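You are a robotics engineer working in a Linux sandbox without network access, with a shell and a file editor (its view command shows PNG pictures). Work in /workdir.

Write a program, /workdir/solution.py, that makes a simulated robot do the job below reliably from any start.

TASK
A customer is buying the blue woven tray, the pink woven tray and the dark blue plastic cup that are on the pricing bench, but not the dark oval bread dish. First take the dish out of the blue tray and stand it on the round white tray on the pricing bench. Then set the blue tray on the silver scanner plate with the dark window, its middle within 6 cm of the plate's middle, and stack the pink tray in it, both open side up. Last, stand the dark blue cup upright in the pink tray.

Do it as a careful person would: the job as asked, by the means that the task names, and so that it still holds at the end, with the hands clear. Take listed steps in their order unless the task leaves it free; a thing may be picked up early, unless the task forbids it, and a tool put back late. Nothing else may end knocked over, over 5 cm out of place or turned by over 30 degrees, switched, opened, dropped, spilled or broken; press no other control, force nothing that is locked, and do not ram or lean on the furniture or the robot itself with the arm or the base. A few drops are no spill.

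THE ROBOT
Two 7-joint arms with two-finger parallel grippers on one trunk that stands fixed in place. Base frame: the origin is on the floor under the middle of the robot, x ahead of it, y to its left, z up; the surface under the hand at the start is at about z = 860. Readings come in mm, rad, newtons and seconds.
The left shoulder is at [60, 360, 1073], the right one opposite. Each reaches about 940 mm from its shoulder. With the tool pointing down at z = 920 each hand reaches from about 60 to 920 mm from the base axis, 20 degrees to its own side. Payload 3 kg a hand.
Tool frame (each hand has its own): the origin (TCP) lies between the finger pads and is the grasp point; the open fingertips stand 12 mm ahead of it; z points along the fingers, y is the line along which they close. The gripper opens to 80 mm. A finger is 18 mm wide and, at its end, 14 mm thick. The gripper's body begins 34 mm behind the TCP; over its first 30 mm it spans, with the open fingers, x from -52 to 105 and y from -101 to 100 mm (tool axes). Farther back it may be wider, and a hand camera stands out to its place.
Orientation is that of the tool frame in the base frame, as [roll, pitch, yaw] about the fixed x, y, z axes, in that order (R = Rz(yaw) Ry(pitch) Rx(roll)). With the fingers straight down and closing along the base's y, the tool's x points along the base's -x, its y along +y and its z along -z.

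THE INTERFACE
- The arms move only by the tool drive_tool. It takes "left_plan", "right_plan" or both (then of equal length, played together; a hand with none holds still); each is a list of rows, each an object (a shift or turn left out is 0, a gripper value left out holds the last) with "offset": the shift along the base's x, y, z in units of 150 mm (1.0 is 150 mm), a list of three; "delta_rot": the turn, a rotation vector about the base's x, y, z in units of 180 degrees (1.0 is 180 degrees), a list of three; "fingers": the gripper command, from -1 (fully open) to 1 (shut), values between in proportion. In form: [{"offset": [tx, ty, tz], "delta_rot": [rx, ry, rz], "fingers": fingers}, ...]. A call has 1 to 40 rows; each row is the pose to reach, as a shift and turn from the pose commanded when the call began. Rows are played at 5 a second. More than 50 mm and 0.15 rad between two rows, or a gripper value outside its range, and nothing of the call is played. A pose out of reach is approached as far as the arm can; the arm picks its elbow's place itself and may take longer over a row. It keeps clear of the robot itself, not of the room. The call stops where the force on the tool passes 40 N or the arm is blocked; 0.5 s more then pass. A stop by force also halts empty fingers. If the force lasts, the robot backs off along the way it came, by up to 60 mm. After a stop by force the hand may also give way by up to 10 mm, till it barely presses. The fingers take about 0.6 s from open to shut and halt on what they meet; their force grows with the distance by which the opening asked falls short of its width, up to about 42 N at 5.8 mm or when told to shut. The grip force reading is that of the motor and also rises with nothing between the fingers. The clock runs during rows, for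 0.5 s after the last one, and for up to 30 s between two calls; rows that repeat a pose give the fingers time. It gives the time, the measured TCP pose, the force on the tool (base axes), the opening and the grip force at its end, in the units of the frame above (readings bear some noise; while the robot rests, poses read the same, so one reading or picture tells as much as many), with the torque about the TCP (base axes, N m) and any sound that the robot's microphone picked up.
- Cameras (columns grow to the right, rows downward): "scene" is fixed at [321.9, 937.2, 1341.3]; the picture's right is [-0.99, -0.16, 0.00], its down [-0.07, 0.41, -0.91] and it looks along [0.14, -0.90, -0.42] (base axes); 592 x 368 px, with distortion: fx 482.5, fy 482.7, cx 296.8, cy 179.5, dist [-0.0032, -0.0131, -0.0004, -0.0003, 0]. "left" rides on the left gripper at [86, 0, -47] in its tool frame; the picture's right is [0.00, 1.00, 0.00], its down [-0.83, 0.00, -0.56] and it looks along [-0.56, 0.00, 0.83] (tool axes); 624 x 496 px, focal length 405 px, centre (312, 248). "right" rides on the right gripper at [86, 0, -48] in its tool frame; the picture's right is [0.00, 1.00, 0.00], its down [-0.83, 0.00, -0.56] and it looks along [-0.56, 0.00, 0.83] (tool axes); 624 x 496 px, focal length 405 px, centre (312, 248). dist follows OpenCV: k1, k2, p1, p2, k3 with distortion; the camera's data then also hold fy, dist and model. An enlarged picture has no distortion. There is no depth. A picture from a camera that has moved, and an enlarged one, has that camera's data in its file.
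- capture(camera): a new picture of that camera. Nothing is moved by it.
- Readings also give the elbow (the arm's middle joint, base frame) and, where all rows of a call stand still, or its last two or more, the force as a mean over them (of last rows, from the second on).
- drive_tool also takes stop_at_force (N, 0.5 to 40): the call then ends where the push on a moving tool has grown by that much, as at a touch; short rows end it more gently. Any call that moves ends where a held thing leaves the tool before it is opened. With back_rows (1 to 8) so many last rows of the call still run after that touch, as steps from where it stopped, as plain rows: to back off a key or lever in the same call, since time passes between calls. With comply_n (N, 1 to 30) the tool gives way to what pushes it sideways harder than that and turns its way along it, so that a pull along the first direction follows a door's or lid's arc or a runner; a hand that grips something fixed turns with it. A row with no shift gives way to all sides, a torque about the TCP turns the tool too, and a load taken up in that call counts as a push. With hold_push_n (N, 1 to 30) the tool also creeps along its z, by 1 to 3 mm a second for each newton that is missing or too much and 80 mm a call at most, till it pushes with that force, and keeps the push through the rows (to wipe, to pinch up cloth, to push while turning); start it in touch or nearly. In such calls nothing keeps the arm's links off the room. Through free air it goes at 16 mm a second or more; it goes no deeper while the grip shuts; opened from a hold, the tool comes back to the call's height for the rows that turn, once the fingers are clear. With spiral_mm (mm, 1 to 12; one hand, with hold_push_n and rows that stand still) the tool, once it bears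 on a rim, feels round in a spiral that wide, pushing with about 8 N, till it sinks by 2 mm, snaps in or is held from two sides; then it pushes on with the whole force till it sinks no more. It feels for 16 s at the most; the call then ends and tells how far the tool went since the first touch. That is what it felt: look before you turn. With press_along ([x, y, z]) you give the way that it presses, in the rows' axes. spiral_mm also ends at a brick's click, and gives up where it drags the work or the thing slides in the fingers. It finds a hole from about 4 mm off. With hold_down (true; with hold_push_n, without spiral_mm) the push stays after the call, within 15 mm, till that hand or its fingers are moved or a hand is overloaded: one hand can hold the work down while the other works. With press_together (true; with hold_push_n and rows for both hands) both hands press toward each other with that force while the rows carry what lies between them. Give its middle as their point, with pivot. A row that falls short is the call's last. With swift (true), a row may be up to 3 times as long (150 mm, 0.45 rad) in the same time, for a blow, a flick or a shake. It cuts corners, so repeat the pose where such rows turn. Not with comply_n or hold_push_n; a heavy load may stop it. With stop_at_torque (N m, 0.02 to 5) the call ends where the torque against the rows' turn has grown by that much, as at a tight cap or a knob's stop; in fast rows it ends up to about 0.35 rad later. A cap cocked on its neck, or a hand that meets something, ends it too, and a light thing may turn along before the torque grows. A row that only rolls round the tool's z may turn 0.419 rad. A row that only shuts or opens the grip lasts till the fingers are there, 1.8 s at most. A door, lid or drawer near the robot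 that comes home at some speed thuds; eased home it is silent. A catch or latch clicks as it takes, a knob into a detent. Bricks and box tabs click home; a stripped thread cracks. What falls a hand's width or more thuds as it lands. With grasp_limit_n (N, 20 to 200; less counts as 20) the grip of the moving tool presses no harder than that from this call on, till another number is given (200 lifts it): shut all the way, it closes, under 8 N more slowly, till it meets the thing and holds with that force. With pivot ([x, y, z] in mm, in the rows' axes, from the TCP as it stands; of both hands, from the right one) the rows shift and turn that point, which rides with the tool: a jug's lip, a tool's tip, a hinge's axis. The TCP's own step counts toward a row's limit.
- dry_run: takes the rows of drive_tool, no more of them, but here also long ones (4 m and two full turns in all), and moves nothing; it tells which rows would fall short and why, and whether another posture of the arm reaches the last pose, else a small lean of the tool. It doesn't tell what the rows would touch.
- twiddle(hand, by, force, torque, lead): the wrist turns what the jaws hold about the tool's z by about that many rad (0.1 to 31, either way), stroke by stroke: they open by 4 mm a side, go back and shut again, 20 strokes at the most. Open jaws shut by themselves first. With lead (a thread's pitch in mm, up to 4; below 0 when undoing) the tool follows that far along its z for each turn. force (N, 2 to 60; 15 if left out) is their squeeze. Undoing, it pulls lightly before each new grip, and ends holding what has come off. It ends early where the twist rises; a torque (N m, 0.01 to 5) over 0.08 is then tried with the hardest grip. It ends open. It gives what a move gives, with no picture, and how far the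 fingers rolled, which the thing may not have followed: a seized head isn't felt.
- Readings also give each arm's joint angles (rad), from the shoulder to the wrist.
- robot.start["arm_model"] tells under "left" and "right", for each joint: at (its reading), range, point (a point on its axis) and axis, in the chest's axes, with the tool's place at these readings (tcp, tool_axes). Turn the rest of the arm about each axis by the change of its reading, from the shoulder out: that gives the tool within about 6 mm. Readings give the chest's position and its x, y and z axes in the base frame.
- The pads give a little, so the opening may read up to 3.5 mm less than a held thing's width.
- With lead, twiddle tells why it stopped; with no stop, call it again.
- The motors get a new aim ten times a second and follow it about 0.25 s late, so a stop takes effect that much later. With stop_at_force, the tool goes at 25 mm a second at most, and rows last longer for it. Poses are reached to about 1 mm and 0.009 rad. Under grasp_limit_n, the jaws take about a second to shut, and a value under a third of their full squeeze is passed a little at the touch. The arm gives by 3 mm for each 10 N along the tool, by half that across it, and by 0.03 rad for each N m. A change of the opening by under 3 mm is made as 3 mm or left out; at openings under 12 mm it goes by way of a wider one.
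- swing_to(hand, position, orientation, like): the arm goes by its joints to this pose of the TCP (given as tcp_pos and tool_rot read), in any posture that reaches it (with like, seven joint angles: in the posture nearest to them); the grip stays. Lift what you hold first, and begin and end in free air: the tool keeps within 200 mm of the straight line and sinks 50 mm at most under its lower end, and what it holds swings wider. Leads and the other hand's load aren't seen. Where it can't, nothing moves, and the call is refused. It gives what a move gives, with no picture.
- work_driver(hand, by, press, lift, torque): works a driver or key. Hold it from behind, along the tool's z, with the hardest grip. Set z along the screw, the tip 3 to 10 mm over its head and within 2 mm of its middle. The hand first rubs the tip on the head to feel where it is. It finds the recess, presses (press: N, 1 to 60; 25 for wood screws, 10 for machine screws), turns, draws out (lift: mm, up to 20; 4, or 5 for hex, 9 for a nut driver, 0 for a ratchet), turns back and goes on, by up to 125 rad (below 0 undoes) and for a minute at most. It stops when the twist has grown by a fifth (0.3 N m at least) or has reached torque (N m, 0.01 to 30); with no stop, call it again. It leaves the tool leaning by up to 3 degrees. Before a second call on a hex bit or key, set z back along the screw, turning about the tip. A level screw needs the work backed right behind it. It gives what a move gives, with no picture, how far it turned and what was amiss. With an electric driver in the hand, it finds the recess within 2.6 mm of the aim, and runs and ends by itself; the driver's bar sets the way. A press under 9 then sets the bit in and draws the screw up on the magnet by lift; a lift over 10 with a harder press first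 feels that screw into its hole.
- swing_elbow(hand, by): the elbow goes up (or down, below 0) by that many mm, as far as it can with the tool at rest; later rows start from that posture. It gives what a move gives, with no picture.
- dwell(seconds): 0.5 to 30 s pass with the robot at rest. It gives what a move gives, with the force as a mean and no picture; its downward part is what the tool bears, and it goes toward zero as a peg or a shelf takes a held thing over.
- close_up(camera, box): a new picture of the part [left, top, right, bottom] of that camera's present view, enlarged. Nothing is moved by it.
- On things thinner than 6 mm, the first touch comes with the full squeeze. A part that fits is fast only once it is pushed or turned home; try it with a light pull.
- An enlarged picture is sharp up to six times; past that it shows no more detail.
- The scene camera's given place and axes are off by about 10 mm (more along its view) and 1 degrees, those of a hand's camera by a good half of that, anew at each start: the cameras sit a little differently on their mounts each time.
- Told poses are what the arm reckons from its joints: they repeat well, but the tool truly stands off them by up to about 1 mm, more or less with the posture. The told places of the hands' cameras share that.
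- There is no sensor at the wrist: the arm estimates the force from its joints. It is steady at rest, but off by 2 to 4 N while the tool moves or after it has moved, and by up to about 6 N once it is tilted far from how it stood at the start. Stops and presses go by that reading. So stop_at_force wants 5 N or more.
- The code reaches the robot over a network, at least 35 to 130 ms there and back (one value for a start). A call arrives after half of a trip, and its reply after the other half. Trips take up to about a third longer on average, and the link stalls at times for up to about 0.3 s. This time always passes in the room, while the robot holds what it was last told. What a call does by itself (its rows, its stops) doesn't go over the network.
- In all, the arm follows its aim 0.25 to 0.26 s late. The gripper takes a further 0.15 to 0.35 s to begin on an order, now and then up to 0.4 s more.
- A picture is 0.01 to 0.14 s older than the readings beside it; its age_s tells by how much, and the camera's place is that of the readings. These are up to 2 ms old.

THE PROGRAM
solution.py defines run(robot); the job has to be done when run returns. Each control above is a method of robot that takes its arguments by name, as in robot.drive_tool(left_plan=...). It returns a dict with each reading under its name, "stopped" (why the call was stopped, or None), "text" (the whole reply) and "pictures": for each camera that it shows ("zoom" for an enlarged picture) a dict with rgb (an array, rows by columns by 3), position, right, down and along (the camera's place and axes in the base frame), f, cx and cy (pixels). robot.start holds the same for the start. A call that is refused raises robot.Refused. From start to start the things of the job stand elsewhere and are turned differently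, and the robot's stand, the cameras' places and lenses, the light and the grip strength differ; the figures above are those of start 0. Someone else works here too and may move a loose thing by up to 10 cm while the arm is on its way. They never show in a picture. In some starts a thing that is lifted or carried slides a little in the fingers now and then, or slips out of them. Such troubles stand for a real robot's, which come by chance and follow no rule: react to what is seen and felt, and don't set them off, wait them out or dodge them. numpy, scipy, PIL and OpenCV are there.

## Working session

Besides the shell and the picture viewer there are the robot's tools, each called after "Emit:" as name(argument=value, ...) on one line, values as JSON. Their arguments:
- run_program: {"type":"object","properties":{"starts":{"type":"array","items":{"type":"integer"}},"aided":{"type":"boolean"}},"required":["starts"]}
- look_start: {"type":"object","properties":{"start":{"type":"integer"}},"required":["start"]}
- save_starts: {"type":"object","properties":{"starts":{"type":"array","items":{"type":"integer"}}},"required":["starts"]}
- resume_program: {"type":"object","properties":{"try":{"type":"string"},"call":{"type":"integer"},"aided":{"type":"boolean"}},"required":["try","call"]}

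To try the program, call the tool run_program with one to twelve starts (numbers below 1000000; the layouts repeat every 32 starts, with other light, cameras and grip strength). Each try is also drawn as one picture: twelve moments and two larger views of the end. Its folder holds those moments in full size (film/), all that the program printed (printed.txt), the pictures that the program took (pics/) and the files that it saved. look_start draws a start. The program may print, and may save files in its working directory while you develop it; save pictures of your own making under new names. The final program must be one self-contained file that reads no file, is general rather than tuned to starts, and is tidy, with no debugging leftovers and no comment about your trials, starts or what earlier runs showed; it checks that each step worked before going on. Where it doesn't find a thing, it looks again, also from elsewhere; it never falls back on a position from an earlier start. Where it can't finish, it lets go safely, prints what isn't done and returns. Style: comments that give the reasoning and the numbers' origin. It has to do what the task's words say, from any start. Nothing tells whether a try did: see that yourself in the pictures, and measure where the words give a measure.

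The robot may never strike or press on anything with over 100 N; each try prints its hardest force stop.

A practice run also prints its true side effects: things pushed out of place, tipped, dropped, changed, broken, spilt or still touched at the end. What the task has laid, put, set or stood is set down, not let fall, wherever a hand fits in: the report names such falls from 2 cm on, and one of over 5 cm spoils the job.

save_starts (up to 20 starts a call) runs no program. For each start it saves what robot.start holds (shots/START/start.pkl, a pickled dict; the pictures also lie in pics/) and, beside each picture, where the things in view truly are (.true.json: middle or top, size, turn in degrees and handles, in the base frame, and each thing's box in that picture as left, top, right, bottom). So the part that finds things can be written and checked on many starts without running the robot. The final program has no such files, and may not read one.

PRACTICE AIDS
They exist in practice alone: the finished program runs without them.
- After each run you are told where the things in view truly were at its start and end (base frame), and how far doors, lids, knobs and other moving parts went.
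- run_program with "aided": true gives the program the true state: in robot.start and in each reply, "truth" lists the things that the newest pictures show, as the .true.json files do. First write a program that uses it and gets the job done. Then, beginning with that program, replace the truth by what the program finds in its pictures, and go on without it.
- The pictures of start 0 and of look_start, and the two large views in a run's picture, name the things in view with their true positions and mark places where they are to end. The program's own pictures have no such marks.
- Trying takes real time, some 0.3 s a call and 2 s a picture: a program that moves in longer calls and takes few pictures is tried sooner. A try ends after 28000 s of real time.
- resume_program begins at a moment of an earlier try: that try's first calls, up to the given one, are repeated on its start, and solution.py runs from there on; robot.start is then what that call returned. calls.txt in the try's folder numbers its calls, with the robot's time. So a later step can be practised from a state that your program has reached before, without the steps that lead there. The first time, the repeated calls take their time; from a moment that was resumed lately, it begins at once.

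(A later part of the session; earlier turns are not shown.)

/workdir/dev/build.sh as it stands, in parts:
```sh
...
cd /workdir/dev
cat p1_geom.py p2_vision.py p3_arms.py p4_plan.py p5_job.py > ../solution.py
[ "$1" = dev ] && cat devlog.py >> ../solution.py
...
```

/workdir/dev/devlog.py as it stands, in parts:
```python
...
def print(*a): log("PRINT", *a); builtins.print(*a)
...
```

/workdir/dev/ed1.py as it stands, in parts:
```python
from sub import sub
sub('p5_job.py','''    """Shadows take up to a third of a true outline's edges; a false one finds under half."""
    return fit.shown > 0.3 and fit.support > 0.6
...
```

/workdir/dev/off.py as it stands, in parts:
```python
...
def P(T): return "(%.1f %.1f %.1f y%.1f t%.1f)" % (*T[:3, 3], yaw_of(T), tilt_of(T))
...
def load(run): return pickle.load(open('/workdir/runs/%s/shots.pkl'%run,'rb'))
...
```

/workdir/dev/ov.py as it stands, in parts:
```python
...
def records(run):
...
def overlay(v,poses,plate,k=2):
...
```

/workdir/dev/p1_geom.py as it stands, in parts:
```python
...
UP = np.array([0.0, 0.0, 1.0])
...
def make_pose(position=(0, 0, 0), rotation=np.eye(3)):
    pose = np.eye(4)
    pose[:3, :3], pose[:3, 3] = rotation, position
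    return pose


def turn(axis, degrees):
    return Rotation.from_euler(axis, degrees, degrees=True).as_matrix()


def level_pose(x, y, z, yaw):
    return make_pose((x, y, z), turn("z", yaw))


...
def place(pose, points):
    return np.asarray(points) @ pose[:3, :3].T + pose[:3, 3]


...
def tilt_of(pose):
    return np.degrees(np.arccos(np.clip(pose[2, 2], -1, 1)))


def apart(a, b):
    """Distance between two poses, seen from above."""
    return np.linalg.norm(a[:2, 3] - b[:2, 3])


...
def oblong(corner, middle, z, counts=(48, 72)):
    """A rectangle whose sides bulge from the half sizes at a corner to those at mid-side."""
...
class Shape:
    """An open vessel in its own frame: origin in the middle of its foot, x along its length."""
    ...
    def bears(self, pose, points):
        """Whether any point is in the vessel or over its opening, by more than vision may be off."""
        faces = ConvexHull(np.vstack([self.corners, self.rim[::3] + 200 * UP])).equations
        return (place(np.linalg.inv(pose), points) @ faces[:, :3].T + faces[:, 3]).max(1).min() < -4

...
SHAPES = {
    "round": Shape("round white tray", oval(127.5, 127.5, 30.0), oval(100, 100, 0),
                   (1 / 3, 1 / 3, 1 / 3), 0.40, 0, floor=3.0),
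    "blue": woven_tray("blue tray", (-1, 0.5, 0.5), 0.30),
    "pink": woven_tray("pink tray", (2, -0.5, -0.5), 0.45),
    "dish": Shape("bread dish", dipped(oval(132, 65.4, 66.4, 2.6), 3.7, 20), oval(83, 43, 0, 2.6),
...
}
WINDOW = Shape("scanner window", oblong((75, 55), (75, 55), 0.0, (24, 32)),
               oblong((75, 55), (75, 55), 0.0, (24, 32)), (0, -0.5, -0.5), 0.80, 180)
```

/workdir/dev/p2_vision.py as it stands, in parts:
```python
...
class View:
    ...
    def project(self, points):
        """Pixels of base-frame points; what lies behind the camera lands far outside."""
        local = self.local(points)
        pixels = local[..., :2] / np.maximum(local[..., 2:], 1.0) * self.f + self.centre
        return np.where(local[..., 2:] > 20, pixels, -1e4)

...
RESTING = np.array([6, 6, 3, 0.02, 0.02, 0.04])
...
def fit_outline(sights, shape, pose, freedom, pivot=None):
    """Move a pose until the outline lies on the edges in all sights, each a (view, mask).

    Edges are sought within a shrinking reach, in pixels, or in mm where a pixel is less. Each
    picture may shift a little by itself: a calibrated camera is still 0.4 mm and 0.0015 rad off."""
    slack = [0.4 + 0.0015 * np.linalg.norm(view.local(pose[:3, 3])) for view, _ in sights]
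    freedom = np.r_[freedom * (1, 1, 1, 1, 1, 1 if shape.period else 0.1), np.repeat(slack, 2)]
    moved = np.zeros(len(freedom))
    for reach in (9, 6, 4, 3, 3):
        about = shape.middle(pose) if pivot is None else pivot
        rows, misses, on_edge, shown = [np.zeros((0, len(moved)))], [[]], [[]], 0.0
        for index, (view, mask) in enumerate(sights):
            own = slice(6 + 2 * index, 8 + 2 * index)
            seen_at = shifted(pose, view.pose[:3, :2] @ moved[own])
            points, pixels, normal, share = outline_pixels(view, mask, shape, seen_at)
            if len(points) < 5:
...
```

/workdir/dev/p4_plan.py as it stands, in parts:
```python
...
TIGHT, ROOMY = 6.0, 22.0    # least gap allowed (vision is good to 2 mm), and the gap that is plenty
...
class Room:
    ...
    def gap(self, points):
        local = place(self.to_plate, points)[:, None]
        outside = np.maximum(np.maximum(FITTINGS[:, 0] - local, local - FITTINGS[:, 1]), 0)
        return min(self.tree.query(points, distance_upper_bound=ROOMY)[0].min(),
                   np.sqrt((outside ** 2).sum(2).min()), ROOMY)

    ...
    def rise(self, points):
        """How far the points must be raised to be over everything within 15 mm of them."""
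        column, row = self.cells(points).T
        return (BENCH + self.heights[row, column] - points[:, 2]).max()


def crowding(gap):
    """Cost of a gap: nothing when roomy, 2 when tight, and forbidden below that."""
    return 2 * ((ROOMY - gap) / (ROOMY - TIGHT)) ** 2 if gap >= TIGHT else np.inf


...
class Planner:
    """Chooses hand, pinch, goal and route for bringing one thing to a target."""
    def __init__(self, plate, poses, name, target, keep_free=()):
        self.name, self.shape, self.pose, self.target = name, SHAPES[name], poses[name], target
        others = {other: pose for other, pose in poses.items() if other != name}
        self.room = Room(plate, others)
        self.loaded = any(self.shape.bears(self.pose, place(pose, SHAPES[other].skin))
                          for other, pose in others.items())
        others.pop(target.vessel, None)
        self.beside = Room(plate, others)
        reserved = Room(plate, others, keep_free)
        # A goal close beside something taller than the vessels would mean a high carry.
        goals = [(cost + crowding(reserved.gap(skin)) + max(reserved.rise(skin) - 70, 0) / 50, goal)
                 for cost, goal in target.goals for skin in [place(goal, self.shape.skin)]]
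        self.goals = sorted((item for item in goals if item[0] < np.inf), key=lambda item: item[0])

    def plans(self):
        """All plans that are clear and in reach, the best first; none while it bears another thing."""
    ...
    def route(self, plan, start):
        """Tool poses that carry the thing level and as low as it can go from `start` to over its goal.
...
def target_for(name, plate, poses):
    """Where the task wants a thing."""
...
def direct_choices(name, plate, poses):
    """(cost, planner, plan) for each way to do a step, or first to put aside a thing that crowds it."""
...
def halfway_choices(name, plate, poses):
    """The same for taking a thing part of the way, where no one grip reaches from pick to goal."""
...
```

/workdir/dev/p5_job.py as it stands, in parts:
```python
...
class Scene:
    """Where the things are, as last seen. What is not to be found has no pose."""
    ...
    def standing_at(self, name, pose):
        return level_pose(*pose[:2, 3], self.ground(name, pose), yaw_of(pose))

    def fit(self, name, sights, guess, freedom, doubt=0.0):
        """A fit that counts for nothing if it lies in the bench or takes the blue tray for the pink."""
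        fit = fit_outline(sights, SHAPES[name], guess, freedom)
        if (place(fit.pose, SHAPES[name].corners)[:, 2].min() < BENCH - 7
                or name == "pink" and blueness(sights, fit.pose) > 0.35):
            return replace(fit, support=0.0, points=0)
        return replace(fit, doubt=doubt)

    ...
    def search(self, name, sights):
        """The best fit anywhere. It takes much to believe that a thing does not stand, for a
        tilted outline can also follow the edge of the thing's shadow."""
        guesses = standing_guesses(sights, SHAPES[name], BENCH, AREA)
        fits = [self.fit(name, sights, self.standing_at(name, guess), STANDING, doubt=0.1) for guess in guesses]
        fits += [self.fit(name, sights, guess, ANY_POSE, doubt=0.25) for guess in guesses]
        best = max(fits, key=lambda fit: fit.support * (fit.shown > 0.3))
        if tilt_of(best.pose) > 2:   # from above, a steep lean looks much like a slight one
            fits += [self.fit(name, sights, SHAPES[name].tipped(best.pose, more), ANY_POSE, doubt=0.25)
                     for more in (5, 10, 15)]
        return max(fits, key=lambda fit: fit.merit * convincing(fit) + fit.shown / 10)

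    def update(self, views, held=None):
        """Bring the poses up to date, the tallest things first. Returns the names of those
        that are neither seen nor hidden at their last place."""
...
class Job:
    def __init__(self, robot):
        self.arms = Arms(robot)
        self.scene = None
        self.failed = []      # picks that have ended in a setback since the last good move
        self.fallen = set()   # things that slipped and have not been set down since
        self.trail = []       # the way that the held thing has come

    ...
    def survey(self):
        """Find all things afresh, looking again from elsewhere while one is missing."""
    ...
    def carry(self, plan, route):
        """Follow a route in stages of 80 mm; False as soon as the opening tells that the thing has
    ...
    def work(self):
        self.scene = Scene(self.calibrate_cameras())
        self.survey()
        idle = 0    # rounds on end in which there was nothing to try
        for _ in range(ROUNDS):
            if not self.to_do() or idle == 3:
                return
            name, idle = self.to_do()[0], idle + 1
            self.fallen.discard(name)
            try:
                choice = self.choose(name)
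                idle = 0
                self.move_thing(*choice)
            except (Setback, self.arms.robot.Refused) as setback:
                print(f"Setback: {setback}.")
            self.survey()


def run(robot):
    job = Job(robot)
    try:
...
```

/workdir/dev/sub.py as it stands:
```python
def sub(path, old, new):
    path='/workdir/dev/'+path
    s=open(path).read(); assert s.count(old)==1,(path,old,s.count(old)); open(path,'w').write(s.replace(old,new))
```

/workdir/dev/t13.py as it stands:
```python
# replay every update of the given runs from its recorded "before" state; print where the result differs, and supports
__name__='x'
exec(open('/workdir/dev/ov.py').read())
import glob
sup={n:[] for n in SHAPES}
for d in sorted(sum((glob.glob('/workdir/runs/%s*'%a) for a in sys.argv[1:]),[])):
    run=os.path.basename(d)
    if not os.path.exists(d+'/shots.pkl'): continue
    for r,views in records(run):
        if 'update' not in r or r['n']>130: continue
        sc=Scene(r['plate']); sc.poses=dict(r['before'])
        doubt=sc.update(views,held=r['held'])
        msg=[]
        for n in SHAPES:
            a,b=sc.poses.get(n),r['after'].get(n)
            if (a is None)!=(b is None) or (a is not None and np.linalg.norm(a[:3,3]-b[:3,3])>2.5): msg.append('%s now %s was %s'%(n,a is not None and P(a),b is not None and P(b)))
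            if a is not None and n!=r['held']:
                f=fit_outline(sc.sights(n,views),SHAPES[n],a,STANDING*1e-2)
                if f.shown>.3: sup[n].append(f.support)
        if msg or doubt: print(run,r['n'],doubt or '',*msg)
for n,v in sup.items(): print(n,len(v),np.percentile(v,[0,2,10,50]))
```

Emit:
run_program(starts=[102,103,104,106,108,109,110,111], aided=true)

```text
start 102: the program ran to its end; ended at 150 s after 115 calls; force stops 0; side effects: new tray was dropped, not set down; woven tray was let fall 12 cm into its place; picture: runs/019_start102/film.png
truly, at the start (base frame, mm): bread dish middle [550.0, -410.0, 898.0], turned 0.0 degrees; round tray middle [425.0, -107.0, 876.0], turned -12.0 degrees; woven tray middle [550.0, -410.0, 891.0], turned -90.0 degrees; scanner plate top [710.0, -100.0, 862.0], turned -90.0 degrees; woven tray middle [616.0, 252.0, 891.0], turned -72.0 degrees; plastic cup middle [313.0, 206.0, 910.0], turned -155.0 degrees; new tray top [616.0, 252.0, 864.0], turned -72.0 degrees; barcode scanner trigger middle [956.0, 75.0, 985.0], turned to -0.0 degrees (shut 0.0, open 12.0); barcode scanner middle [990.0, 75.0, 956.0], turned -90.0 degrees; lid middle [1005.0, 250.0, 1027.0], turned -80.0 degrees; print key middle [863.0, -428.0, 949.0], slid to -0.0 (shut 0.0, open 3.0); glass storage jar middle [1005.0, 250.0, 942.0], turned -80.0 degrees; promotion sticker middle [592.0, -595.0, 861.0], turned -94.0 degrees
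truly, at the end (base frame, mm): bread dish middle [403.0, -105.0, 897.0], turned 90.0 degrees; round tray middle [425.0, -107.0, 876.0], turned -12.0 degrees; woven tray middle [734.0, -108.0, 894.0], turned -159.0 degrees; scanner plate top [710.0, -100.0, 862.0], turned -90.0 degrees; woven tray middle [604.0, 227.0, 892.0], turned -61.0 degrees; plastic cup middle [313.0, 206.0, 910.0], turned -155.0 degrees; new tray top [604.0, 227.0, 864.0], turned -61.0 degrees
truly, parts that move: barcode scanner trigger turns from 0 (shut) to 12 (open) degrees: -0 at the start, -0 to -0 on the way, -0 at the end; print key slides from 0 (shut) to 3 (open) mm: -0 at the start, -0 to -0 on the way, -0 at the end; price checker switch turns from -12 (shut) to 12 (open) degrees: 12 at the start, 12 to 12 on the way, 12 at the end; printer lid turns from 0 (shut) to 95 (open) degrees: -0 at the start, -0 to -0 on the way, -0 at the end; clear key slides from 0 (shut) to 3 (open) mm: -0 at the start, -0 to -0 on the way, -0 at the end
FORCED DROP pink 7 38 (633.0 194.2 996.6 y32.4 t0.0)
Setback: the pink tray slipped out of the fingers.
Setback: no clear grip on the pink tray is in reach.
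Setback: no clear grip on the pink tray is in reach.
Setback: no clear grip on the pink tray is in reach.
Not done: stack the pink tray in the blue one.
Not done: stand the cup in the pink tray.

start 103: the program ran to its end; ended at 309 s after 218 calls; force stops 0; side effects: none; picture: runs/019_start103/film.png
truly, at the start (base frame, mm): bread dish middle [600.0, -410.0, 898.0], turned 0.0 degrees; round tray middle [501.0, -95.0, 876.0], turned 94.0 degrees; woven tray middle [600.0, -410.0, 891.0], turned -90.0 degrees; scanner plate top [760.0, -100.0, 862.0], turned -90.0 degrees; woven tray middle [745.0, 325.0, 891.0], turned 93.0 degrees; plastic cup middle [403.0, 217.0, 910.0], turned 40.0 degrees; new tray top [745.0, 325.0, 864.0], turned 93.0 degrees; promotion sticker middle [642.0, -595.0, 861.0], turned -94.0 degrees
truly, at the end (base frame, mm): bread dish middle [479.0, -93.0, 897.0], turned -90.0 degrees; round tray middle [501.0, -95.0, 876.0], turned 94.0 degrees; woven tray middle [805.0, -99.0, 894.0], turned -173.0 degrees; scanner plate top [760.0, -100.0, 862.0], turned -90.0 degrees; woven tray middle [805.0, -98.0, 898.0], turned -173.0 degrees; plastic cup middle [805.0, -96.0, 921.0], turned 46.0 degrees; new tray top [805.0, -98.0, 871.0], turned -173.0 degrees
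truly, parts that move: barcode scanner trigger turns from 0 (shut) to 12 (open) degrees: -0 at the start, -0 to -0 on the way, -0 at the end; price checker switch turns from -12 (shut) to 12 (open) degrees: 12 at the start, 12 to 12 on the way, 12 at the end; print key slides from 0 (shut) to 3 (open) mm: -0 at the start, -0 to -0 on the way, -0 at the end; printer lid turns from 0 (shut) to 95 (open) degrees: -0 at the start, -0 to -0 on the way, -0 at the end; clear key slides from 0 (shut) to 3 (open) mm: -0 at the start, -0 to -0 on the way, -0 at the end
FORCED DROP dish 5 29 (583.2 -364.7 952.7 y13.3 t0.0)
Setback: the bread dish slipped out of the fingers.
Setback: the bread dish is not where the fingers should hold it.
FORCED DROP pink 5 43 (732.3 283.9 933.4 y11.6 t0.0)
Setback: the pink tray slipped out of the fingers.
All done.

start 104: the program ran to its end; ended at 262 s after 195 calls; force stops 0; side effects: none; picture: runs/019_start104/film.png
truly, at the start (base frame, mm): bread dish middle [550.0, -410.0, 898.0], turned 0.0 degrees; round tray middle [400.0, -100.0, 876.0], turned -90.0 degrees; woven tray middle [550.0, -410.0, 891.0], turned -90.0 degrees; scanner plate top [710.0, -100.0, 862.0], turned -90.0 degrees; woven tray middle [585.0, 401.0, 891.0], turned -99.0 degrees; plastic cup middle [351.0, 141.0, 910.0], turned -56.0 degrees; new tray top [585.0, 401.0, 864.0], turned -99.0 degrees; barcode scanner trigger middle [956.0, 75.0, 985.0], turned to -0.0 degrees (shut 0.0, open 12.0); lid middle [1005.0, 250.0, 1027.0], turned -80.0 degrees; barcode scanner middle [990.0, 75.0, 956.0], turned -90.0 degrees; print key middle [863.0, -428.0, 949.0], slid to -0.0 (shut 0.0, open 3.0)
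truly, at the end (base frame, mm): bread dish middle [383.0, -100.0, 897.0], turned 90.0 degrees; round tray middle [400.0, -102.0, 876.0], turned -90.0 degrees; woven tray middle [713.0, -101.0, 893.0], turned 0.0 degrees; scanner plate top [710.0, -100.0, 862.0], turned -90.0 degrees; woven tray middle [714.0, -101.0, 899.0], turned -180.0 degrees; plastic cup middle [714.0, -101.0, 922.0], turned -26.0 degrees; new tray top [714.0, -101.0, 872.0], turned -180.0 degrees
truly, parts that move: barcode scanner trigger turns from 0 (shut) to 12 (open) degrees: -0 at the start, -0 to -0 on the way, -0 at the end; print key slides from 0 (shut) to 3 (open) mm: -0 at the start, -0 to -0 on the way, -0 at the end; price checker switch turns from -12 (shut) to 12 (open) degrees: 12 at the start, 12 to 12 on the way, 12 at the end; clear key slides from 0 (shut) to 3 (open) mm: -0 at the start, -0 to -0 on the way, -0 at the end; printer lid turns from 0 (shut) to 95 (open) degrees: -0 at the start, -0 to -0 on the way, -0 at the end; top label chest drawer slides from 0 (shut) to 655 (open) mm: 0 at the start, 0 to 0 on the way, 0 at the end; second label chest drawer slides from 0 (shut) to 655 (open) mm: 0 at the start, 0 to 0 on the way, 0 at the end
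FORCED DROP dish 26 29 (401.1 -132.3 921.5 y80.2 t0.0)
Setback: the bread dish slipped out of the fingers.
FORCED DROP pink 22 44 (648.7 156.0 995.3 y131.2 t0.0)
Setback: the pink tray slipped out of the fingers.
Setback: no clear grip on the pink tray is in reach.
All done.

start 106: the program ran to its end; ended at 249 s after 172 calls; force stops 0; side effects: none; picture: runs/019_start106/film.png
truly, at the start (base frame, mm): bread dish middle [550.0, -410.0, 898.0], turned 0.0 degrees; round tray middle [365.0, -74.0, 876.0], turned 6.0 degrees; woven tray middle [550.0, -410.0, 891.0], turned -90.0 degrees; scanner plate top [710.0, -100.0, 862.0], turned -90.0 degrees; woven tray middle [666.0, 352.0, 891.0], turned 14.0 degrees; plastic cup middle [354.0, 263.0, 910.0], turned 139.0 degrees; new tray top [666.0, 352.0, 864.0], turned 14.0 degrees; barcode scanner trigger middle [956.0, 75.0, 985.0], turned to -0.0 degrees (shut 0.0, open 12.0); promotion sticker middle [592.0, -595.0, 861.0], turned -94.0 degrees; barcode scanner middle [990.0, 75.0, 956.0], turned -90.0 degrees; backing card middle [590.0, -630.0, 860.0], turned -94.0 degrees; print key middle [863.0, -428.0, 949.0], slid to -0.0 (shut 0.0, open 3.0); glass storage jar middle [1005.0, 250.0, 942.0], turned -80.0 degrees
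truly, at the end (base frame, mm): bread dish middle [340.0, -60.0, 897.0], turned 73.0 degrees; round tray middle [364.0, -74.0, 876.0], turned 6.0 degrees; woven tray middle [749.0, -98.0, 894.0], turned -173.0 degrees; scanner plate top [710.0, -100.0, 862.0], turned -90.0 degrees; woven tray middle [749.0, -98.0, 899.0], turned 7.0 degrees; plastic cup middle [718.0, -56.0, 922.0], turned 176.0 degrees; new tray top [748.0, -98.0, 872.0], turned 7.0 degrees
truly, parts that move: barcode scanner trigger turns from 0 (shut) to 12 (open) degrees: -0 at the start, -0 to -0 on the way, -0 at the end; print key slides from 0 (shut) to 3 (open) mm: -0 at the start, -0 to -0 on the way, -0 at the end; price checker switch turns from -12 (shut) to 12 (open) degrees: 12 at the start, 12 to 12 on the way, 12 at the end; clear key slides from 0 (shut) to 3 (open) mm: -0 at the start, -0 to -0 on the way, -0 at the end; printer lid turns from 0 (shut) to 95 (open) degrees: -0 at the start, -0 to -0 on the way, -0 at the end
FORCED DROP blue 16 37 (521.9 -237.8 965.4 y37.5 t0.0)
Setback: the blue tray slipped out of the fingers.
All done.

start 108: the program ran to its end; ended at 311 s after 215 calls; force stops 0; side effects: none; picture: runs/019_start108/film.png
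truly, at the start (base frame, mm): bread dish middle [500.0, -460.0, 898.0], turned 0.0 degrees; round tray middle [350.0, -150.0, 876.0], turned -90.0 degrees; woven tray middle [500.0, -460.0, 891.0], turned -90.0 degrees; scanner plate top [660.0, -150.0, 862.0], turned -90.0 degrees; woven tray middle [542.0, 423.0, 891.0], turned 113.0 degrees; plastic cup middle [306.0, 139.0, 910.0], turned 131.0 degrees; new tray top [542.0, 423.0, 864.0], turned 113.0 degrees; print key middle [813.0, -478.0, 949.0], slid to -0.0 (shut 0.0, open 3.0); ticket printer middle [865.0, -440.0, 902.0], turned -90.0 degrees; lid middle [955.0, 200.0, 1027.0], turned -80.0 degrees; printer lid middle [916.0, -440.0, 958.0], turned to -0.0 degrees (shut 0.0, open 95.0); barcode scanner trigger middle [906.0, 25.0, 985.0], turned to -0.0 degrees (shut 0.0, open 12.0); label roll middle [904.0, -440.0, 910.0], turned -90.0 degrees; barcode scanner middle [940.0, 25.0, 956.0], turned -90.0 degrees; delivery docket middle [700.0, -680.0, 860.0], turned -86.0 degrees; glass storage jar middle [955.0, 200.0, 942.0], turned -80.0 degrees
truly, at the end (base frame, mm): bread dish middle [331.0, -148.0, 897.0], turned 90.0 degrees; round tray middle [346.0, -149.0, 876.0], turned -90.0 degrees; woven tray middle [662.0, -152.0, 894.0], turned -1.0 degrees; scanner plate top [660.0, -150.0, 862.0], turned -90.0 degrees; woven tray middle [663.0, -152.0, 899.0], turned 179.0 degrees; plastic cup middle [661.0, -150.0, 922.0], turned 130.0 degrees; new tray top [663.0, -152.0, 872.0], turned 179.0 degrees
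truly, parts that move: print key slides from 0 (shut) to 3 (open) mm: -0 at the start, -0 to -0 on the way, -0 at the end; printer lid turns from 0 (shut) to 95 (open) degrees: -0 at the start, -0 to -0 on the way, -0 at the end; barcode scanner trigger turns from 0 (shut) to 12 (open) degrees: -0 at the start, -0 to -0 on the way, -0 at the end; price checker switch turns from -12 (shut) to 12 (open) degrees: 12 at the start, 12 to 12 on the way, 12 at the end; clear key slides from 0 (shut) to 3 (open) mm: -0 at the start, -0 to -0 on the way, -0 at the end
FORCED DROP dish 19 29 (392.6 -259.7 952.0 y57.8 t0.0)
Setback: the bread dish slipped out of the fingers.
FORCED DROP blue 36 38 (649.6 -157.5 998.0 y85.0 t0.0)
Setback: the blue tray slipped out of the fingers.
FORCED DROP pink 24 55 (593.5 179.3 970.1 y-24.9 t0.0)
Setback: the pink tray slipped out of the fingers.
All done.

start 109: the program ran to its end; ended at 250 s after 177 calls; force stops 0; side effects: none; picture: runs/019_start109/film.png
truly, at the start (base frame, mm): bread dish middle [500.0, -410.0, 898.0], turned 0.0 degrees; round tray middle [423.0, -101.0, 877.0], turned 75.0 degrees; woven tray middle [500.0, -410.0, 891.0], turned -90.0 degrees; scanner plate top [660.0, -100.0, 862.0], turned -90.0 degrees; woven tray middle [482.0, 441.0, 891.0], turned 114.0 degrees; plastic cup middle [286.0, 147.0, 910.0], turned 59.0 degrees; new tray top [482.0, 441.0, 864.0], turned 114.0 degrees; print key middle [813.0, -428.0, 949.0], slid to -0.0 (shut 0.0, open 3.0); barcode scanner trigger middle [906.0, 75.0, 985.0], turned to -0.0 degrees (shut 0.0, open 12.0); lid middle [955.0, 250.0, 1027.0], turned -80.0 degrees; barcode scanner middle [940.0, 75.0, 956.0], turned -90.0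 degrees; top label chest drawer middle [544.0, 417.0, 741.0], slid to 0.0 (shut 0.0, open 655.0); ticket printer middle [865.0, -390.0, 902.0], turned -90.0 degrees; glass storage jar middle [955.0, 250.0, 942.0], turned -80.0 degrees; printer lid middle [916.0, -390.0, 958.0], turned to -0.0 degrees (shut 0.0, open 95.0)
truly, at the end (base frame, mm): bread dish middle [411.0, -90.0, 898.0], turned 86.0 degrees; round tray middle [422.0, -99.0, 877.0], turned 75.0 degrees; woven tray middle [689.0, -100.0, 894.0], turned -173.0 degrees; scanner plate top [660.0, -100.0, 862.0], turned -90.0 degrees; woven tray middle [689.0, -100.0, 899.0], turned 7.0 degrees; plastic cup middle [689.0, -99.0, 922.0], turned 67.0 degrees; new tray top [689.0, -100.0, 872.0], turned 7.0 degrees
truly, parts that move: print key slides from 0 (shut) to 3 (open) mm: -0 at the start, -0 to -0 on the way, -0 at the end; barcode scanner trigger turns from 0 (shut) to 12 (open) degrees: -0 at the start, -0 to -0 on the way, -0 at the end; top label chest drawer slides from 0 (shut) to 655 (open) mm: 0 at the start, 0 to 0 on the way, 0 at the end; printer lid turns from 0 (shut) to 95 (open) degrees: -0 at the start, -0 to -0 on the way, -0 at the end; price checker switch turns from -12 (shut) to 12 (open) degrees: 12 at the start, 12 to 12 on the way, 12 at the end; clear key slides from 0 (shut) to 3 (open) mm: -0 at the start, -0 to -0 on the way, -0 at the end; second label chest drawer slides from 0 (shut) to 655 (open) mm: 0 at the start, 0 to 0 on the way, 0 at the end; third label chest drawer slides from 0 (shut) to 655 (open) mm: 0 at the start, 0 to 0 on the way, 0 at the end
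FORCED DROP blue 6 38 (504.2 -355.2 1001.5 y-11.3 t0.0)
Setback: the blue tray slipped out of the fingers.
All done.

start 110: the program ran to its end; ended at 315 s after 215 calls; force stops 0; side effects: none; picture: runs/019_start110/film.png
truly, at the start (base frame, mm): bread dish middle [600.0, -360.0, 898.0], turned 0.0 degrees; round tray middle [486.0, -70.0, 876.0], turned 93.0 degrees; woven tray middle [600.0, -360.0, 891.0], turned -90.0 degrees; scanner plate top [760.0, -50.0, 862.0], turned -90.0 degrees; woven tray middle [668.0, 473.0, 891.0], turned 159.0 degrees; plastic cup middle [379.0, 432.0, 910.0], turned 41.0 degrees; new tray top [668.0, 473.0, 864.0], turned 159.0 degrees; print key middle [913.0, -378.0, 949.0], slid to -0.0 (shut 0.0, open 3.0)
truly, at the end (base frame, mm): bread dish middle [465.0, -56.0, 897.0], turned 91.0 degrees; round tray middle [486.0, -70.0, 876.0], turned 93.0 degrees; woven tray middle [798.0, -64.0, 894.0], turned -172.0 degrees; scanner plate top [760.0, -50.0, 862.0], turned -90.0 degrees; woven tray middle [797.0, -63.0, 898.0], turned -172.0 degrees; plastic cup middle [766.0, -21.0, 921.0], turned 80.0 degrees; new tray top [797.0, -63.0, 871.0], turned -172.0 degrees
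truly, parts that move: print key slides from 0 (shut) to 3 (open) mm: -0 at the start, -0 to -0 on the way, -0 at the end; barcode scanner trigger turns from 0 (shut) to 12 (open) degrees: -0 at the start, -0 to -0 on the way, -0 at the end; price checker switch turns from -12 (shut) to 12 (open) degrees: 12 at the start, 12 to 12 on the way, 12 at the end; printer lid turns from 0 (shut) to 95 (open) degrees: -0 at the start, -0 to -0 on the way, -0 at the end; clear key slides from 0 (shut) to 3 (open) mm: -0 at the start, -0 to -0 on the way, -0 at the end; left stock cupboard door turns from 0 (shut) to 108 (open) degrees: 0 at the start, 0 to 0 on the way, 0 at the end; cleaning cabinet drawer slides from 0 (shut) to 655 (open) mm: 0 at the start, 0 to 0 on the way, 0 at the end; top label chest drawer slides from 0 (shut) to 655 (open) mm: 0 at the start, 0 to 0 on the way, 0 at the end
FORCED DROP dish 3 28 (590.3 -339.9 910.5 y7.2 t0.0)
Setback: the bread dish slipped out of the fingers.
FORCED DROP blue 4 39 (602.7 -330.5 1001.3 y-6.4 t0.0)
Setback: the blue tray slipped out of the fingers.
FORCED DROP pink 12 34 (706.9 298.6 994.8 y79.0 t0.0)
Setback: the pink tray slipped out of the fingers.
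All done.

start 111: the program ran to its end; ended at 250 s after 169 calls; force stops 0; side effects: new tray was dropped, not set down; woven tray was let fall 13 cm into its place; picture: runs/019_start111/film.png
truly, at the start (base frame, mm): bread dish middle [550.0, -460.0, 898.0], turned 0.0 degrees; round tray middle [468.0, -119.0, 877.0], turned -18.0 degrees; woven tray middle [550.0, -460.0, 891.0], turned -90.0 degrees; scanner plate top [710.0, -150.0, 862.0], turned -90.0 degrees; woven tray middle [619.0, 345.0, 891.0], turned -170.0 degrees; plastic cup middle [310.0, 200.0, 910.0], turned 85.0 degrees; new tray top [619.0, 345.0, 864.0], turned -170.0 degrees; lid middle [1005.0, 200.0, 1027.0], turned -80.0 degrees; barcode scanner trigger middle [956.0, 25.0, 985.0], turned to -0.0 degrees (shut 0.0, open 12.0); barcode scanner middle [990.0, 25.0, 956.0], turned -90.0 degrees; glass storage jar middle [1005.0, 200.0, 942.0], turned -80.0 degrees
truly, at the end (base frame, mm): bread dish middle [423.0, -101.0, 898.0], turned 70.0 degrees; round tray middle [466.0, -115.0, 877.0], turned -18.0 degrees; woven tray middle [753.0, -149.0, 894.0], turned -179.0 degrees; scanner plate top [710.0, -150.0, 862.0], turned -90.0 degrees; woven tray middle [753.0, -148.0, 898.0], turned -179.0 degrees; plastic cup middle [751.0, -144.0, 921.0], turned 84.0 degrees; new tray top [753.0, -148.0, 871.0], turned -179.0 degrees
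truly, parts that move: barcode scanner trigger turns from 0 (shut) to 12 (open) degrees: -0 at the start, -0 to -0 on the way, -0 at the end; price checker switch turns from -12 (shut) to 12 (open) degrees: 12 at the start, 12 to 12 on the way, 12 at the end; clear key slides from 0 (shut) to 3 (open) mm: -0 at the start, -0 to -0 on the way, -0 at the end; print key slides from 0 (shut) to 3 (open) mm: -0 at the start, -0 to -0 on the way, -0 at the end; printer lid turns from 0 (shut) to 95 (open) degrees: -0 at the start, -0 to -0 on the way, -0 at the end; top label chest drawer slides from 0 (shut) to 655 (open) mm: 0 at the start, 0 to 0 on the way, 0 at the end; second label chest drawer slides from 0 (shut) to 655 (open) mm: 0 at the start, 0 to 0 on the way, 0 at the end
FORCED DROP blue 13 38 (577.2 -333.4 1007.7 y-26.9 t0.0)
Setback: the blue tray slipped out of the fingers.
FORCED DROP pink 28 29 (750.8 -131.9 995.1 y90.3 t0.0)
Setback: the pink tray slipped out of the fingers.
All done.
```

```bash
cd /workdir/dev; grep -E "PRINT|PLAN|see#|true .+" ../runs/019_start102/out.txt | tail -12 | cut -c1-230 | head -5; grep -B2 -A3 "no clear grip" ../runs/019_start104/out.txt | cut -c1-230; cat > t19.py <<'E'
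# why no plan: python3 t19.py run n name
__name__='x'
exec(open('/workdir/dev/off.py').read())
S=[r for r in load(sys.argv[1]) if 'update' in r and r['n']<=int(sys.argv[2])][-1]; name=sys.argv[3]
poses,plate=S['after'],S['plate']
print({k:P(v) for k,v in poses.items()})
pl=Planner(plate,poses,name,target_for(name,plate,poses)); print('loaded',pl.loaded,'goals',len(pl.goals))
for o,p in poses.items():
    if o!=name: print(o,pl.shape.bears(pl.pose,place(p,SHAPES[o].skin)))
pl.loaded=False
for p in pl.plans()[:6]: print(p.hand,'%.1f'%p.cost,P(p.pick),P(p.put),bool(pl.route(p,pl.pose)))
print(len(direct_choices(name,plate,poses)),len(halfway_choices(name,plate,poses)))
E
python3 t19.py 019_start102 200 pink
```

```text
PRINT FORCED DROP pink 7 38 (633.0 194.2 996.6 y32.4 t0.0)
PRINT Setback: the pink tray slipped out of the fingers.
 see#106 round 424,-106,860 y0 t0 [0.71 1.00] | blue 732,-108,862 y-70 t0 [0.82 1.00] | pink 603,227,860 y29 t0 [1.00 1.00] | dish 402,-104,863 y90 t0 [1.00 0.80] | cup 311,207,860 y-0 t0 [1.00 0.95]
    true tray 734,-108,862 y-69 t0 | tray 604,227,860 y29 t0
PRINT Setback: no clear grip on the pink tray is in reach.
 see#132 round 400,-100,860 y-0 t0 [0.72 1.00] | blue 711,-100,862 y90 t0 [0.65 1.00] | pink 677,170,880 y154 t12 [0.80 0.62] | dish 384,-98,863 y90 t0 [1.00 0.75] | cup 351,141,860 y-0 t0 [1.00 1.00]
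    true tray 640,185,840 y-30 t17
PRINT Setback: no clear grip on the pink tray is in reach.
 see#135 round 400,-100,860 y-0 t0 [0.72 1.00] | blue 711,-100,862 y90 t0 [0.66 1.00] | pink 640,184,901 y152 t17 [0.82 1.00] | dish 384,-98,863 y90 t0 [1.00 0.77] | cup 351,141,860 y-0 t0 [1.00 1.00]
    true 
PLAN pink right c0.5 pick (579.7 82.5 982.1 y-27.7 t167.6) goal (710.8 -99.7 867.0 y89.9 t0.0) put (582.8 -99.4 942.5 y-90.1 t160.0) 
{'cup': '(311.5 206.6 860.0 y-0.0 t0.0)', 'dish': '(402.1 -103.7 863.0 y90.0 t0.0)', 'pink': '(603.3 227.5 860.0 y28.7 t0.0)', 'blue': '(732.8 -107.7 862.0 y-69.5 t0.0)', 'round': '(424.2 -106.0 860.0 y0.0 t0.0)'}
loaded False goals 0
cup False
dish False
blue False
round False
0 0
```

```bash
cd /workdir/dev; python3 - <<'E'
from sub import sub
sub('p4_plan.py','''        # A goal close beside something taller than the vessels would mean a high carry.
        goals = [(cost + crowding(reserved.gap(skin)) + max(reserved.rise(skin) - 70, 0) / 50, goal)
''','''        least = TIGHT if target.vessel == "blue" else 0   # where one tray stands, the other fits too
        # A goal close beside something taller than the vessels would mean a high carry.
        goals = [(cost + crowding(max(reserved.gap(skin), least)) + max(reserved.rise(skin) - 70, 0) / 50, goal)
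''')
s=open('p5_job.py').read().replace('self.fallen','self.to_redo'); open('p5_job.py','w').write(s)
sub('p5_job.py','# things that slipped and have not been set down since','# things to be set down anew, even if they are in place')
sub('p5_job.py','''            self.to_redo.discard(name)
''','''            self.to_redo.discard(name)
''')
sub('p5_job.py','''                print(f"Setback: {setback}.")
            self.survey()
''','''                print(f"Setback: {setback}.")
            if idle == 2 and name in ("blue", "pink"):
                # What was set down before may have been pushed so that it leaves the hand no room.
                self.to_redo.add("dish" if name == "blue" else "blue")
            self.survey()
''')
E
python3 t19.py 019_start102 200 pink; grep -E "PLAN|final" ../runs/019_start102/out.txt | cut -c1-200
```

```text
{'cup': '(311.5 206.6 860.0 y-0.0 t0.0)', 'dish': '(402.1 -103.7 863.0 y90.0 t0.0)', 'pink': '(603.3 227.5 860.0 y28.7 t0.0)', 'blue': '(732.8 -107.7 862.0 y-69.5 t0.0)', 'round': '(424.2 -106.0 860.0 y0.0 t0.0)'}
loaded False goals 2
cup False
dish False
blue False
round False
left 2.8 (541.8 339.7 908.5 y28.7 t154.0) (612.9 -152.5 942.5 y110.5 t160.0) True
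left 3.7 (568.1 354.1 908.5 y28.7 t154.0) (602.4 -124.4 942.5 y110.5 t160.0) True
left 3.9 (541.8 339.7 908.5 y-151.3 t154.0) (612.9 -152.5 942.5 y-69.5 t160.0) False
left 3.9 (515.5 325.3 908.5 y28.7 t154.0) (623.4 -180.6 942.5 y110.5 t160.0) True
left 4.8 (568.1 354.1 908.5 y-151.3 t154.0) (602.4 -124.4 942.5 y-69.5 t160.0) False
left 4.9 (515.5 325.3 908.5 y-151.3 t154.0) (623.4 -180.6 942.5 y-69.5 t160.0) False
6 6
PLAN dish right c2.1 pick (549.6 -470.1 923.0 y-179.9 t164.0) goal (402.1 -106.2 863.0 y90.0 t0.0) put (462.1 -106.3 920.0 y-90.0 t150.0) 
 final goal (401.8 -105.1 863.0 y90.0 t0.0) put (462.4 -105.7 920.0 y-90.0 t150.6)
PLAN blue right c2.5 pick (550.2 -537.5 908.5 y180.0 t154.0) goal (724.6 -99.6 862.0 y-75.0 t0.0) put (600.9 -132.8 908.5 y105.0 t159.0) 
 final goal (724.6 -99.6 862.0 y-75.0 t0.0) put (602.2 -131.5 908.5 y105.1 t159.0)
PLAN pink left c0.7 pick (575.3 374.0 908.5 y18.3 t154.0) goal (724.2 -100.1 867.0 y105.5 t0.0) put (600.8 -134.3 942.5 y105.5 t160.0) 
```

```bash
cd /workdir/dev; cp p1_geom.py p2_vision.py p3_arms.py p4_plan.py p5_job.py /tmp/; mkdir -p bak1; cp p[1-5]_*.py bak1/; python3 - <<'E'
from sub import sub
# vision
sub('p1_geom.py','''def apart(a, b):''','''def is_lying(pose):
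    return tilt_of(pose) > 45


def apart(a, b):''')
sub('p1_geom.py','''WINDOW = Shape(''','''LYING_CUP = replace(SHAPES["cup"], rim=oblong((50, 32), (50, 32), 32.0, (24, 32)),   # as seen from above
                    foot=oblong((50, 32), (50, 32), 0.0, (24, 32)), period=180)
WINDOW = Shape(''')
sub('p2_vision.py','''    freedom = np.r_[freedom * (1, 1, 1, 1, 1, 1 if shape.period else 0.1), np.repeat(slack, 2)]
''','''    shows_turn = shape.period or is_lying(pose)
    freedom = np.r_[freedom * (1, 1, 1, 1, 1, 1 if shows_turn else 0.1), np.repeat(slack, 2)]
''')
sub('p5_job.py','''    def fit(self, name, sights, guess, freedom, doubt=0.0):''','''    def cup_lying_at(self, pose):
        """The cup on its side with its middle here and its mouth along x; its cone lifts that end."""
        return self.standing_at("cup", pose) @ make_pose((-50, 0, 27.5), turn("y", 90 - SHAPES["cup"].wall))

    def fit(self, name, sights, guess, freedom, doubt=0.0):''')
sub('p5_job.py','''                     for more in (5, 10, 15)]
''','''                     for more in (5, 10, 15)]
        if name == "cup":
            fits += [self.fit(name, sights, self.cup_lying_at(guess @ level_pose(0, 0, 0, yaw)), RESTING, doubt=0.1)
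                     for guess in standing_guesses(sights, LYING_CUP, BENCH, AREA) for yaw in (0, 180)]
''')
E
python3 t13.py 018_start101 018_start104 2>&1 | cut -c1-220 | tail; grep -A3 "FORCED DROP cup" ../runs/018_start10[14]/out.txt | cut -c1-100; grep -E "true.*cup" ../runs/018_start10[14]/out.txt | tail -4 | cut -c1-200; grep -E "see#" ../runs/018_start101/out.txt | tail -3 | cut -c1-250;  grep -E "see#" ../runs/018_start104/out.txt | tail -3 | cut -c1-250
```

```text
018_start104 110  pink now (617.4 175.0 901.8 y148.5 t16.7) was (622.9 179.3 877.1 y148.4 t8.2)
018_start104 115 {'pink'}
018_start104 121  pink now (617.6 176.6 902.1 y148.6 t16.7) was (623.0 180.8 877.8 y148.4 t8.4)
018_start104 126 {'pink'}
round 39 [0.88 0.9  0.93 1.  ]
blue 30 [0.74 0.85 0.97 1.  ]
pink 20 [0.92 0.93 0.96 1.  ]
dish 35 [0.65 0.66 0.68 0.82]
cup 25 [0.78 0.88 1.   1.  ]
../runs/018_start101/out.txt:PRINT FORCED DROP cup 17 30 (601.7 28.6 970.9 y-0.2 t0.0)
../runs/018_start101/out.txt-  #199 t283.2 r n3 [596.6, -2.8, 1045.4] F [0.5, -1.2, -0.3] op 30.4 0.
../runs/018_start101/out.txt-  #200 t284.4 r n3 [596.7, -2.8, 1045.3] F [0.5, -1.2, -0.2] op 30.4 0.
../runs/018_start101/out.txt-  #201 t285.9 r n3 [596.7, -2.8, 1045.3] F [0.6, -1.2, -0.2] op 0.0 20.
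--
../runs/018_start104/out.txt:PRINT FORCED DROP cup 14 24 (556.9 5.4 971.5 y17.3 t0.0)
../runs/018_start104/out.txt-  #237 t333.6 l n3 [551.4, 38.1, 1045.7] F [-0.3, -0.7, -0.5] op 29.6 0
../runs/018_start104/out.txt-  #238 t334.8 l n3 [551.4, 38.1, 1045.6] F [-0.1, -0.7, -0.3] op 29.6 0
../runs/018_start104/out.txt-  #239 t336.4 l n3 [551.4, 38.1, 1045.6] F [-0.1, -0.7, -0.2] op 0.0 26
../runs/018_start104/out.txt:    true dish 550,-410,864 y0 t0 | round 400,-100,860 y-90 t0 | tray 550,-410,860 y0 t0 | tray 585,401,860 y-9 t0 | cup 351,141,860 y-56 t0
../runs/018_start104/out.txt:    true cup 1010,410,860 y-23 t0 | cup 1015,525,860 y-139 t0
../runs/018_start104/out.txt:    true cup 351,143,890 y-57 t0
../runs/018_start104/out.txt:    true cup 931,293,838 y167 t85
 see#250 round 484,-126,860 y0 t0 [0.79 0.91] | pink 798,-149,867 y90 t0 [1.00 1.00] | dish 457,-124,863 y-89 t0 [1.00 0.78] | cup LOST
 see#253 round 484,-126,860 y0 t0 [0.79 0.88] | pink 798,-149,867 y90 t0 [1.00 1.00] | dish 457,-124,863 y-89 t0 [1.00 0.77] | cup LOST
 see#253 round 484,-126,860 y0 t0 [0.79 0.88] | pink 798,-149,867 y90 t0 [1.00 1.00] | dish 457,-124,863 y-89 t0 [1.00 0.76] | cup LOST
 see#288 round 400,-99,860 y-0 t0 [0.81 0.93] | pink 713,-101,867 y90 t0 [1.00 0.98] | dish 384,-98,863 y90 t0 [1.00 0.77] | cup LOST
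 see#291 round 400,-99,860 y-0 t0 [0.81 0.90] | pink 713,-101,867 y90 t0 [1.00 0.98] | dish 384,-98,863 y90 t0 [1.00 0.73] | cup LOST
 see#291 round 400,-99,860 y-0 t0 [0.81 0.90] | pink 713,-101,867 y90 t0 [1.00 0.98] | dish 384,-98,863 y90 t0 [1.00 0.73] | cup LOST
```

```bash
cd /workdir/dev; cat > t20.py <<'E'
# search for one thing in the first update at or after n: python3 t20.py name run:n ...
__name__='x'
exec(open('/workdir/dev/ov.py').read())
name=sys.argv[1]; ims=[]
for a in sys.argv[2:]:
    run,n=a.split(':'); r,vs=[x for x in records(run) if x[0]['n']>=int(n) and 'update' in x[0]][0]
    sc=Scene(r['plate']); sc.poses=dict(r['before']); t=time.time(); d=sc.update(vs); print(r['n'],d,'%.1fs'%(time.time()-t))
    f=sc.search(name,sc.sights(name,vs)); print(P(f.pose),place(f.pose,UP*50),f.shown,f.support,f.doubt)
    print([(t['centre'],t['tilt']) for v in vs for t in v.shot['truth'] or [] if t['name']=='plastic cup'])
    sc.poses[name]=f.pose; row=[]
    for v in vs[:2]:
        im=cv2.copyMakeBorder(overlay(v,sc.poses,r['plate']),250,250,250,250,0); c=np.clip(v.project(place(f.pose,UP*50))*2,0,(1200,950)).astype(int)
        row.append(im[c[1]+60:c[1]+440,c[0]+60:c[0]+440])
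    ims.append(np.hstack(row))
cv2.imwrite('/workdir/view/a.png',np.hstack(ims))
E
python3 t20.py cup 018_start101:205 018_start104:243
```

```text
208 set() 0.7s
(640.5 13.3 888.8 y-93.3 t84.6) [637.67 -36.4  893.49] 1.0 0.7125 0.1
[([633.0, -35.0, 903.0], 70), ([633.0, -35.0, 903.0], 70)]
246 set() 0.7s
(922.5 244.4 887.0 y70.8 t84.6) [938.6  291.5  891.75] 1.0 0.65 0.1
[([931.0, 293.0, 893.0], 85), ([931.0, 293.0, 893.0], 85)]
```

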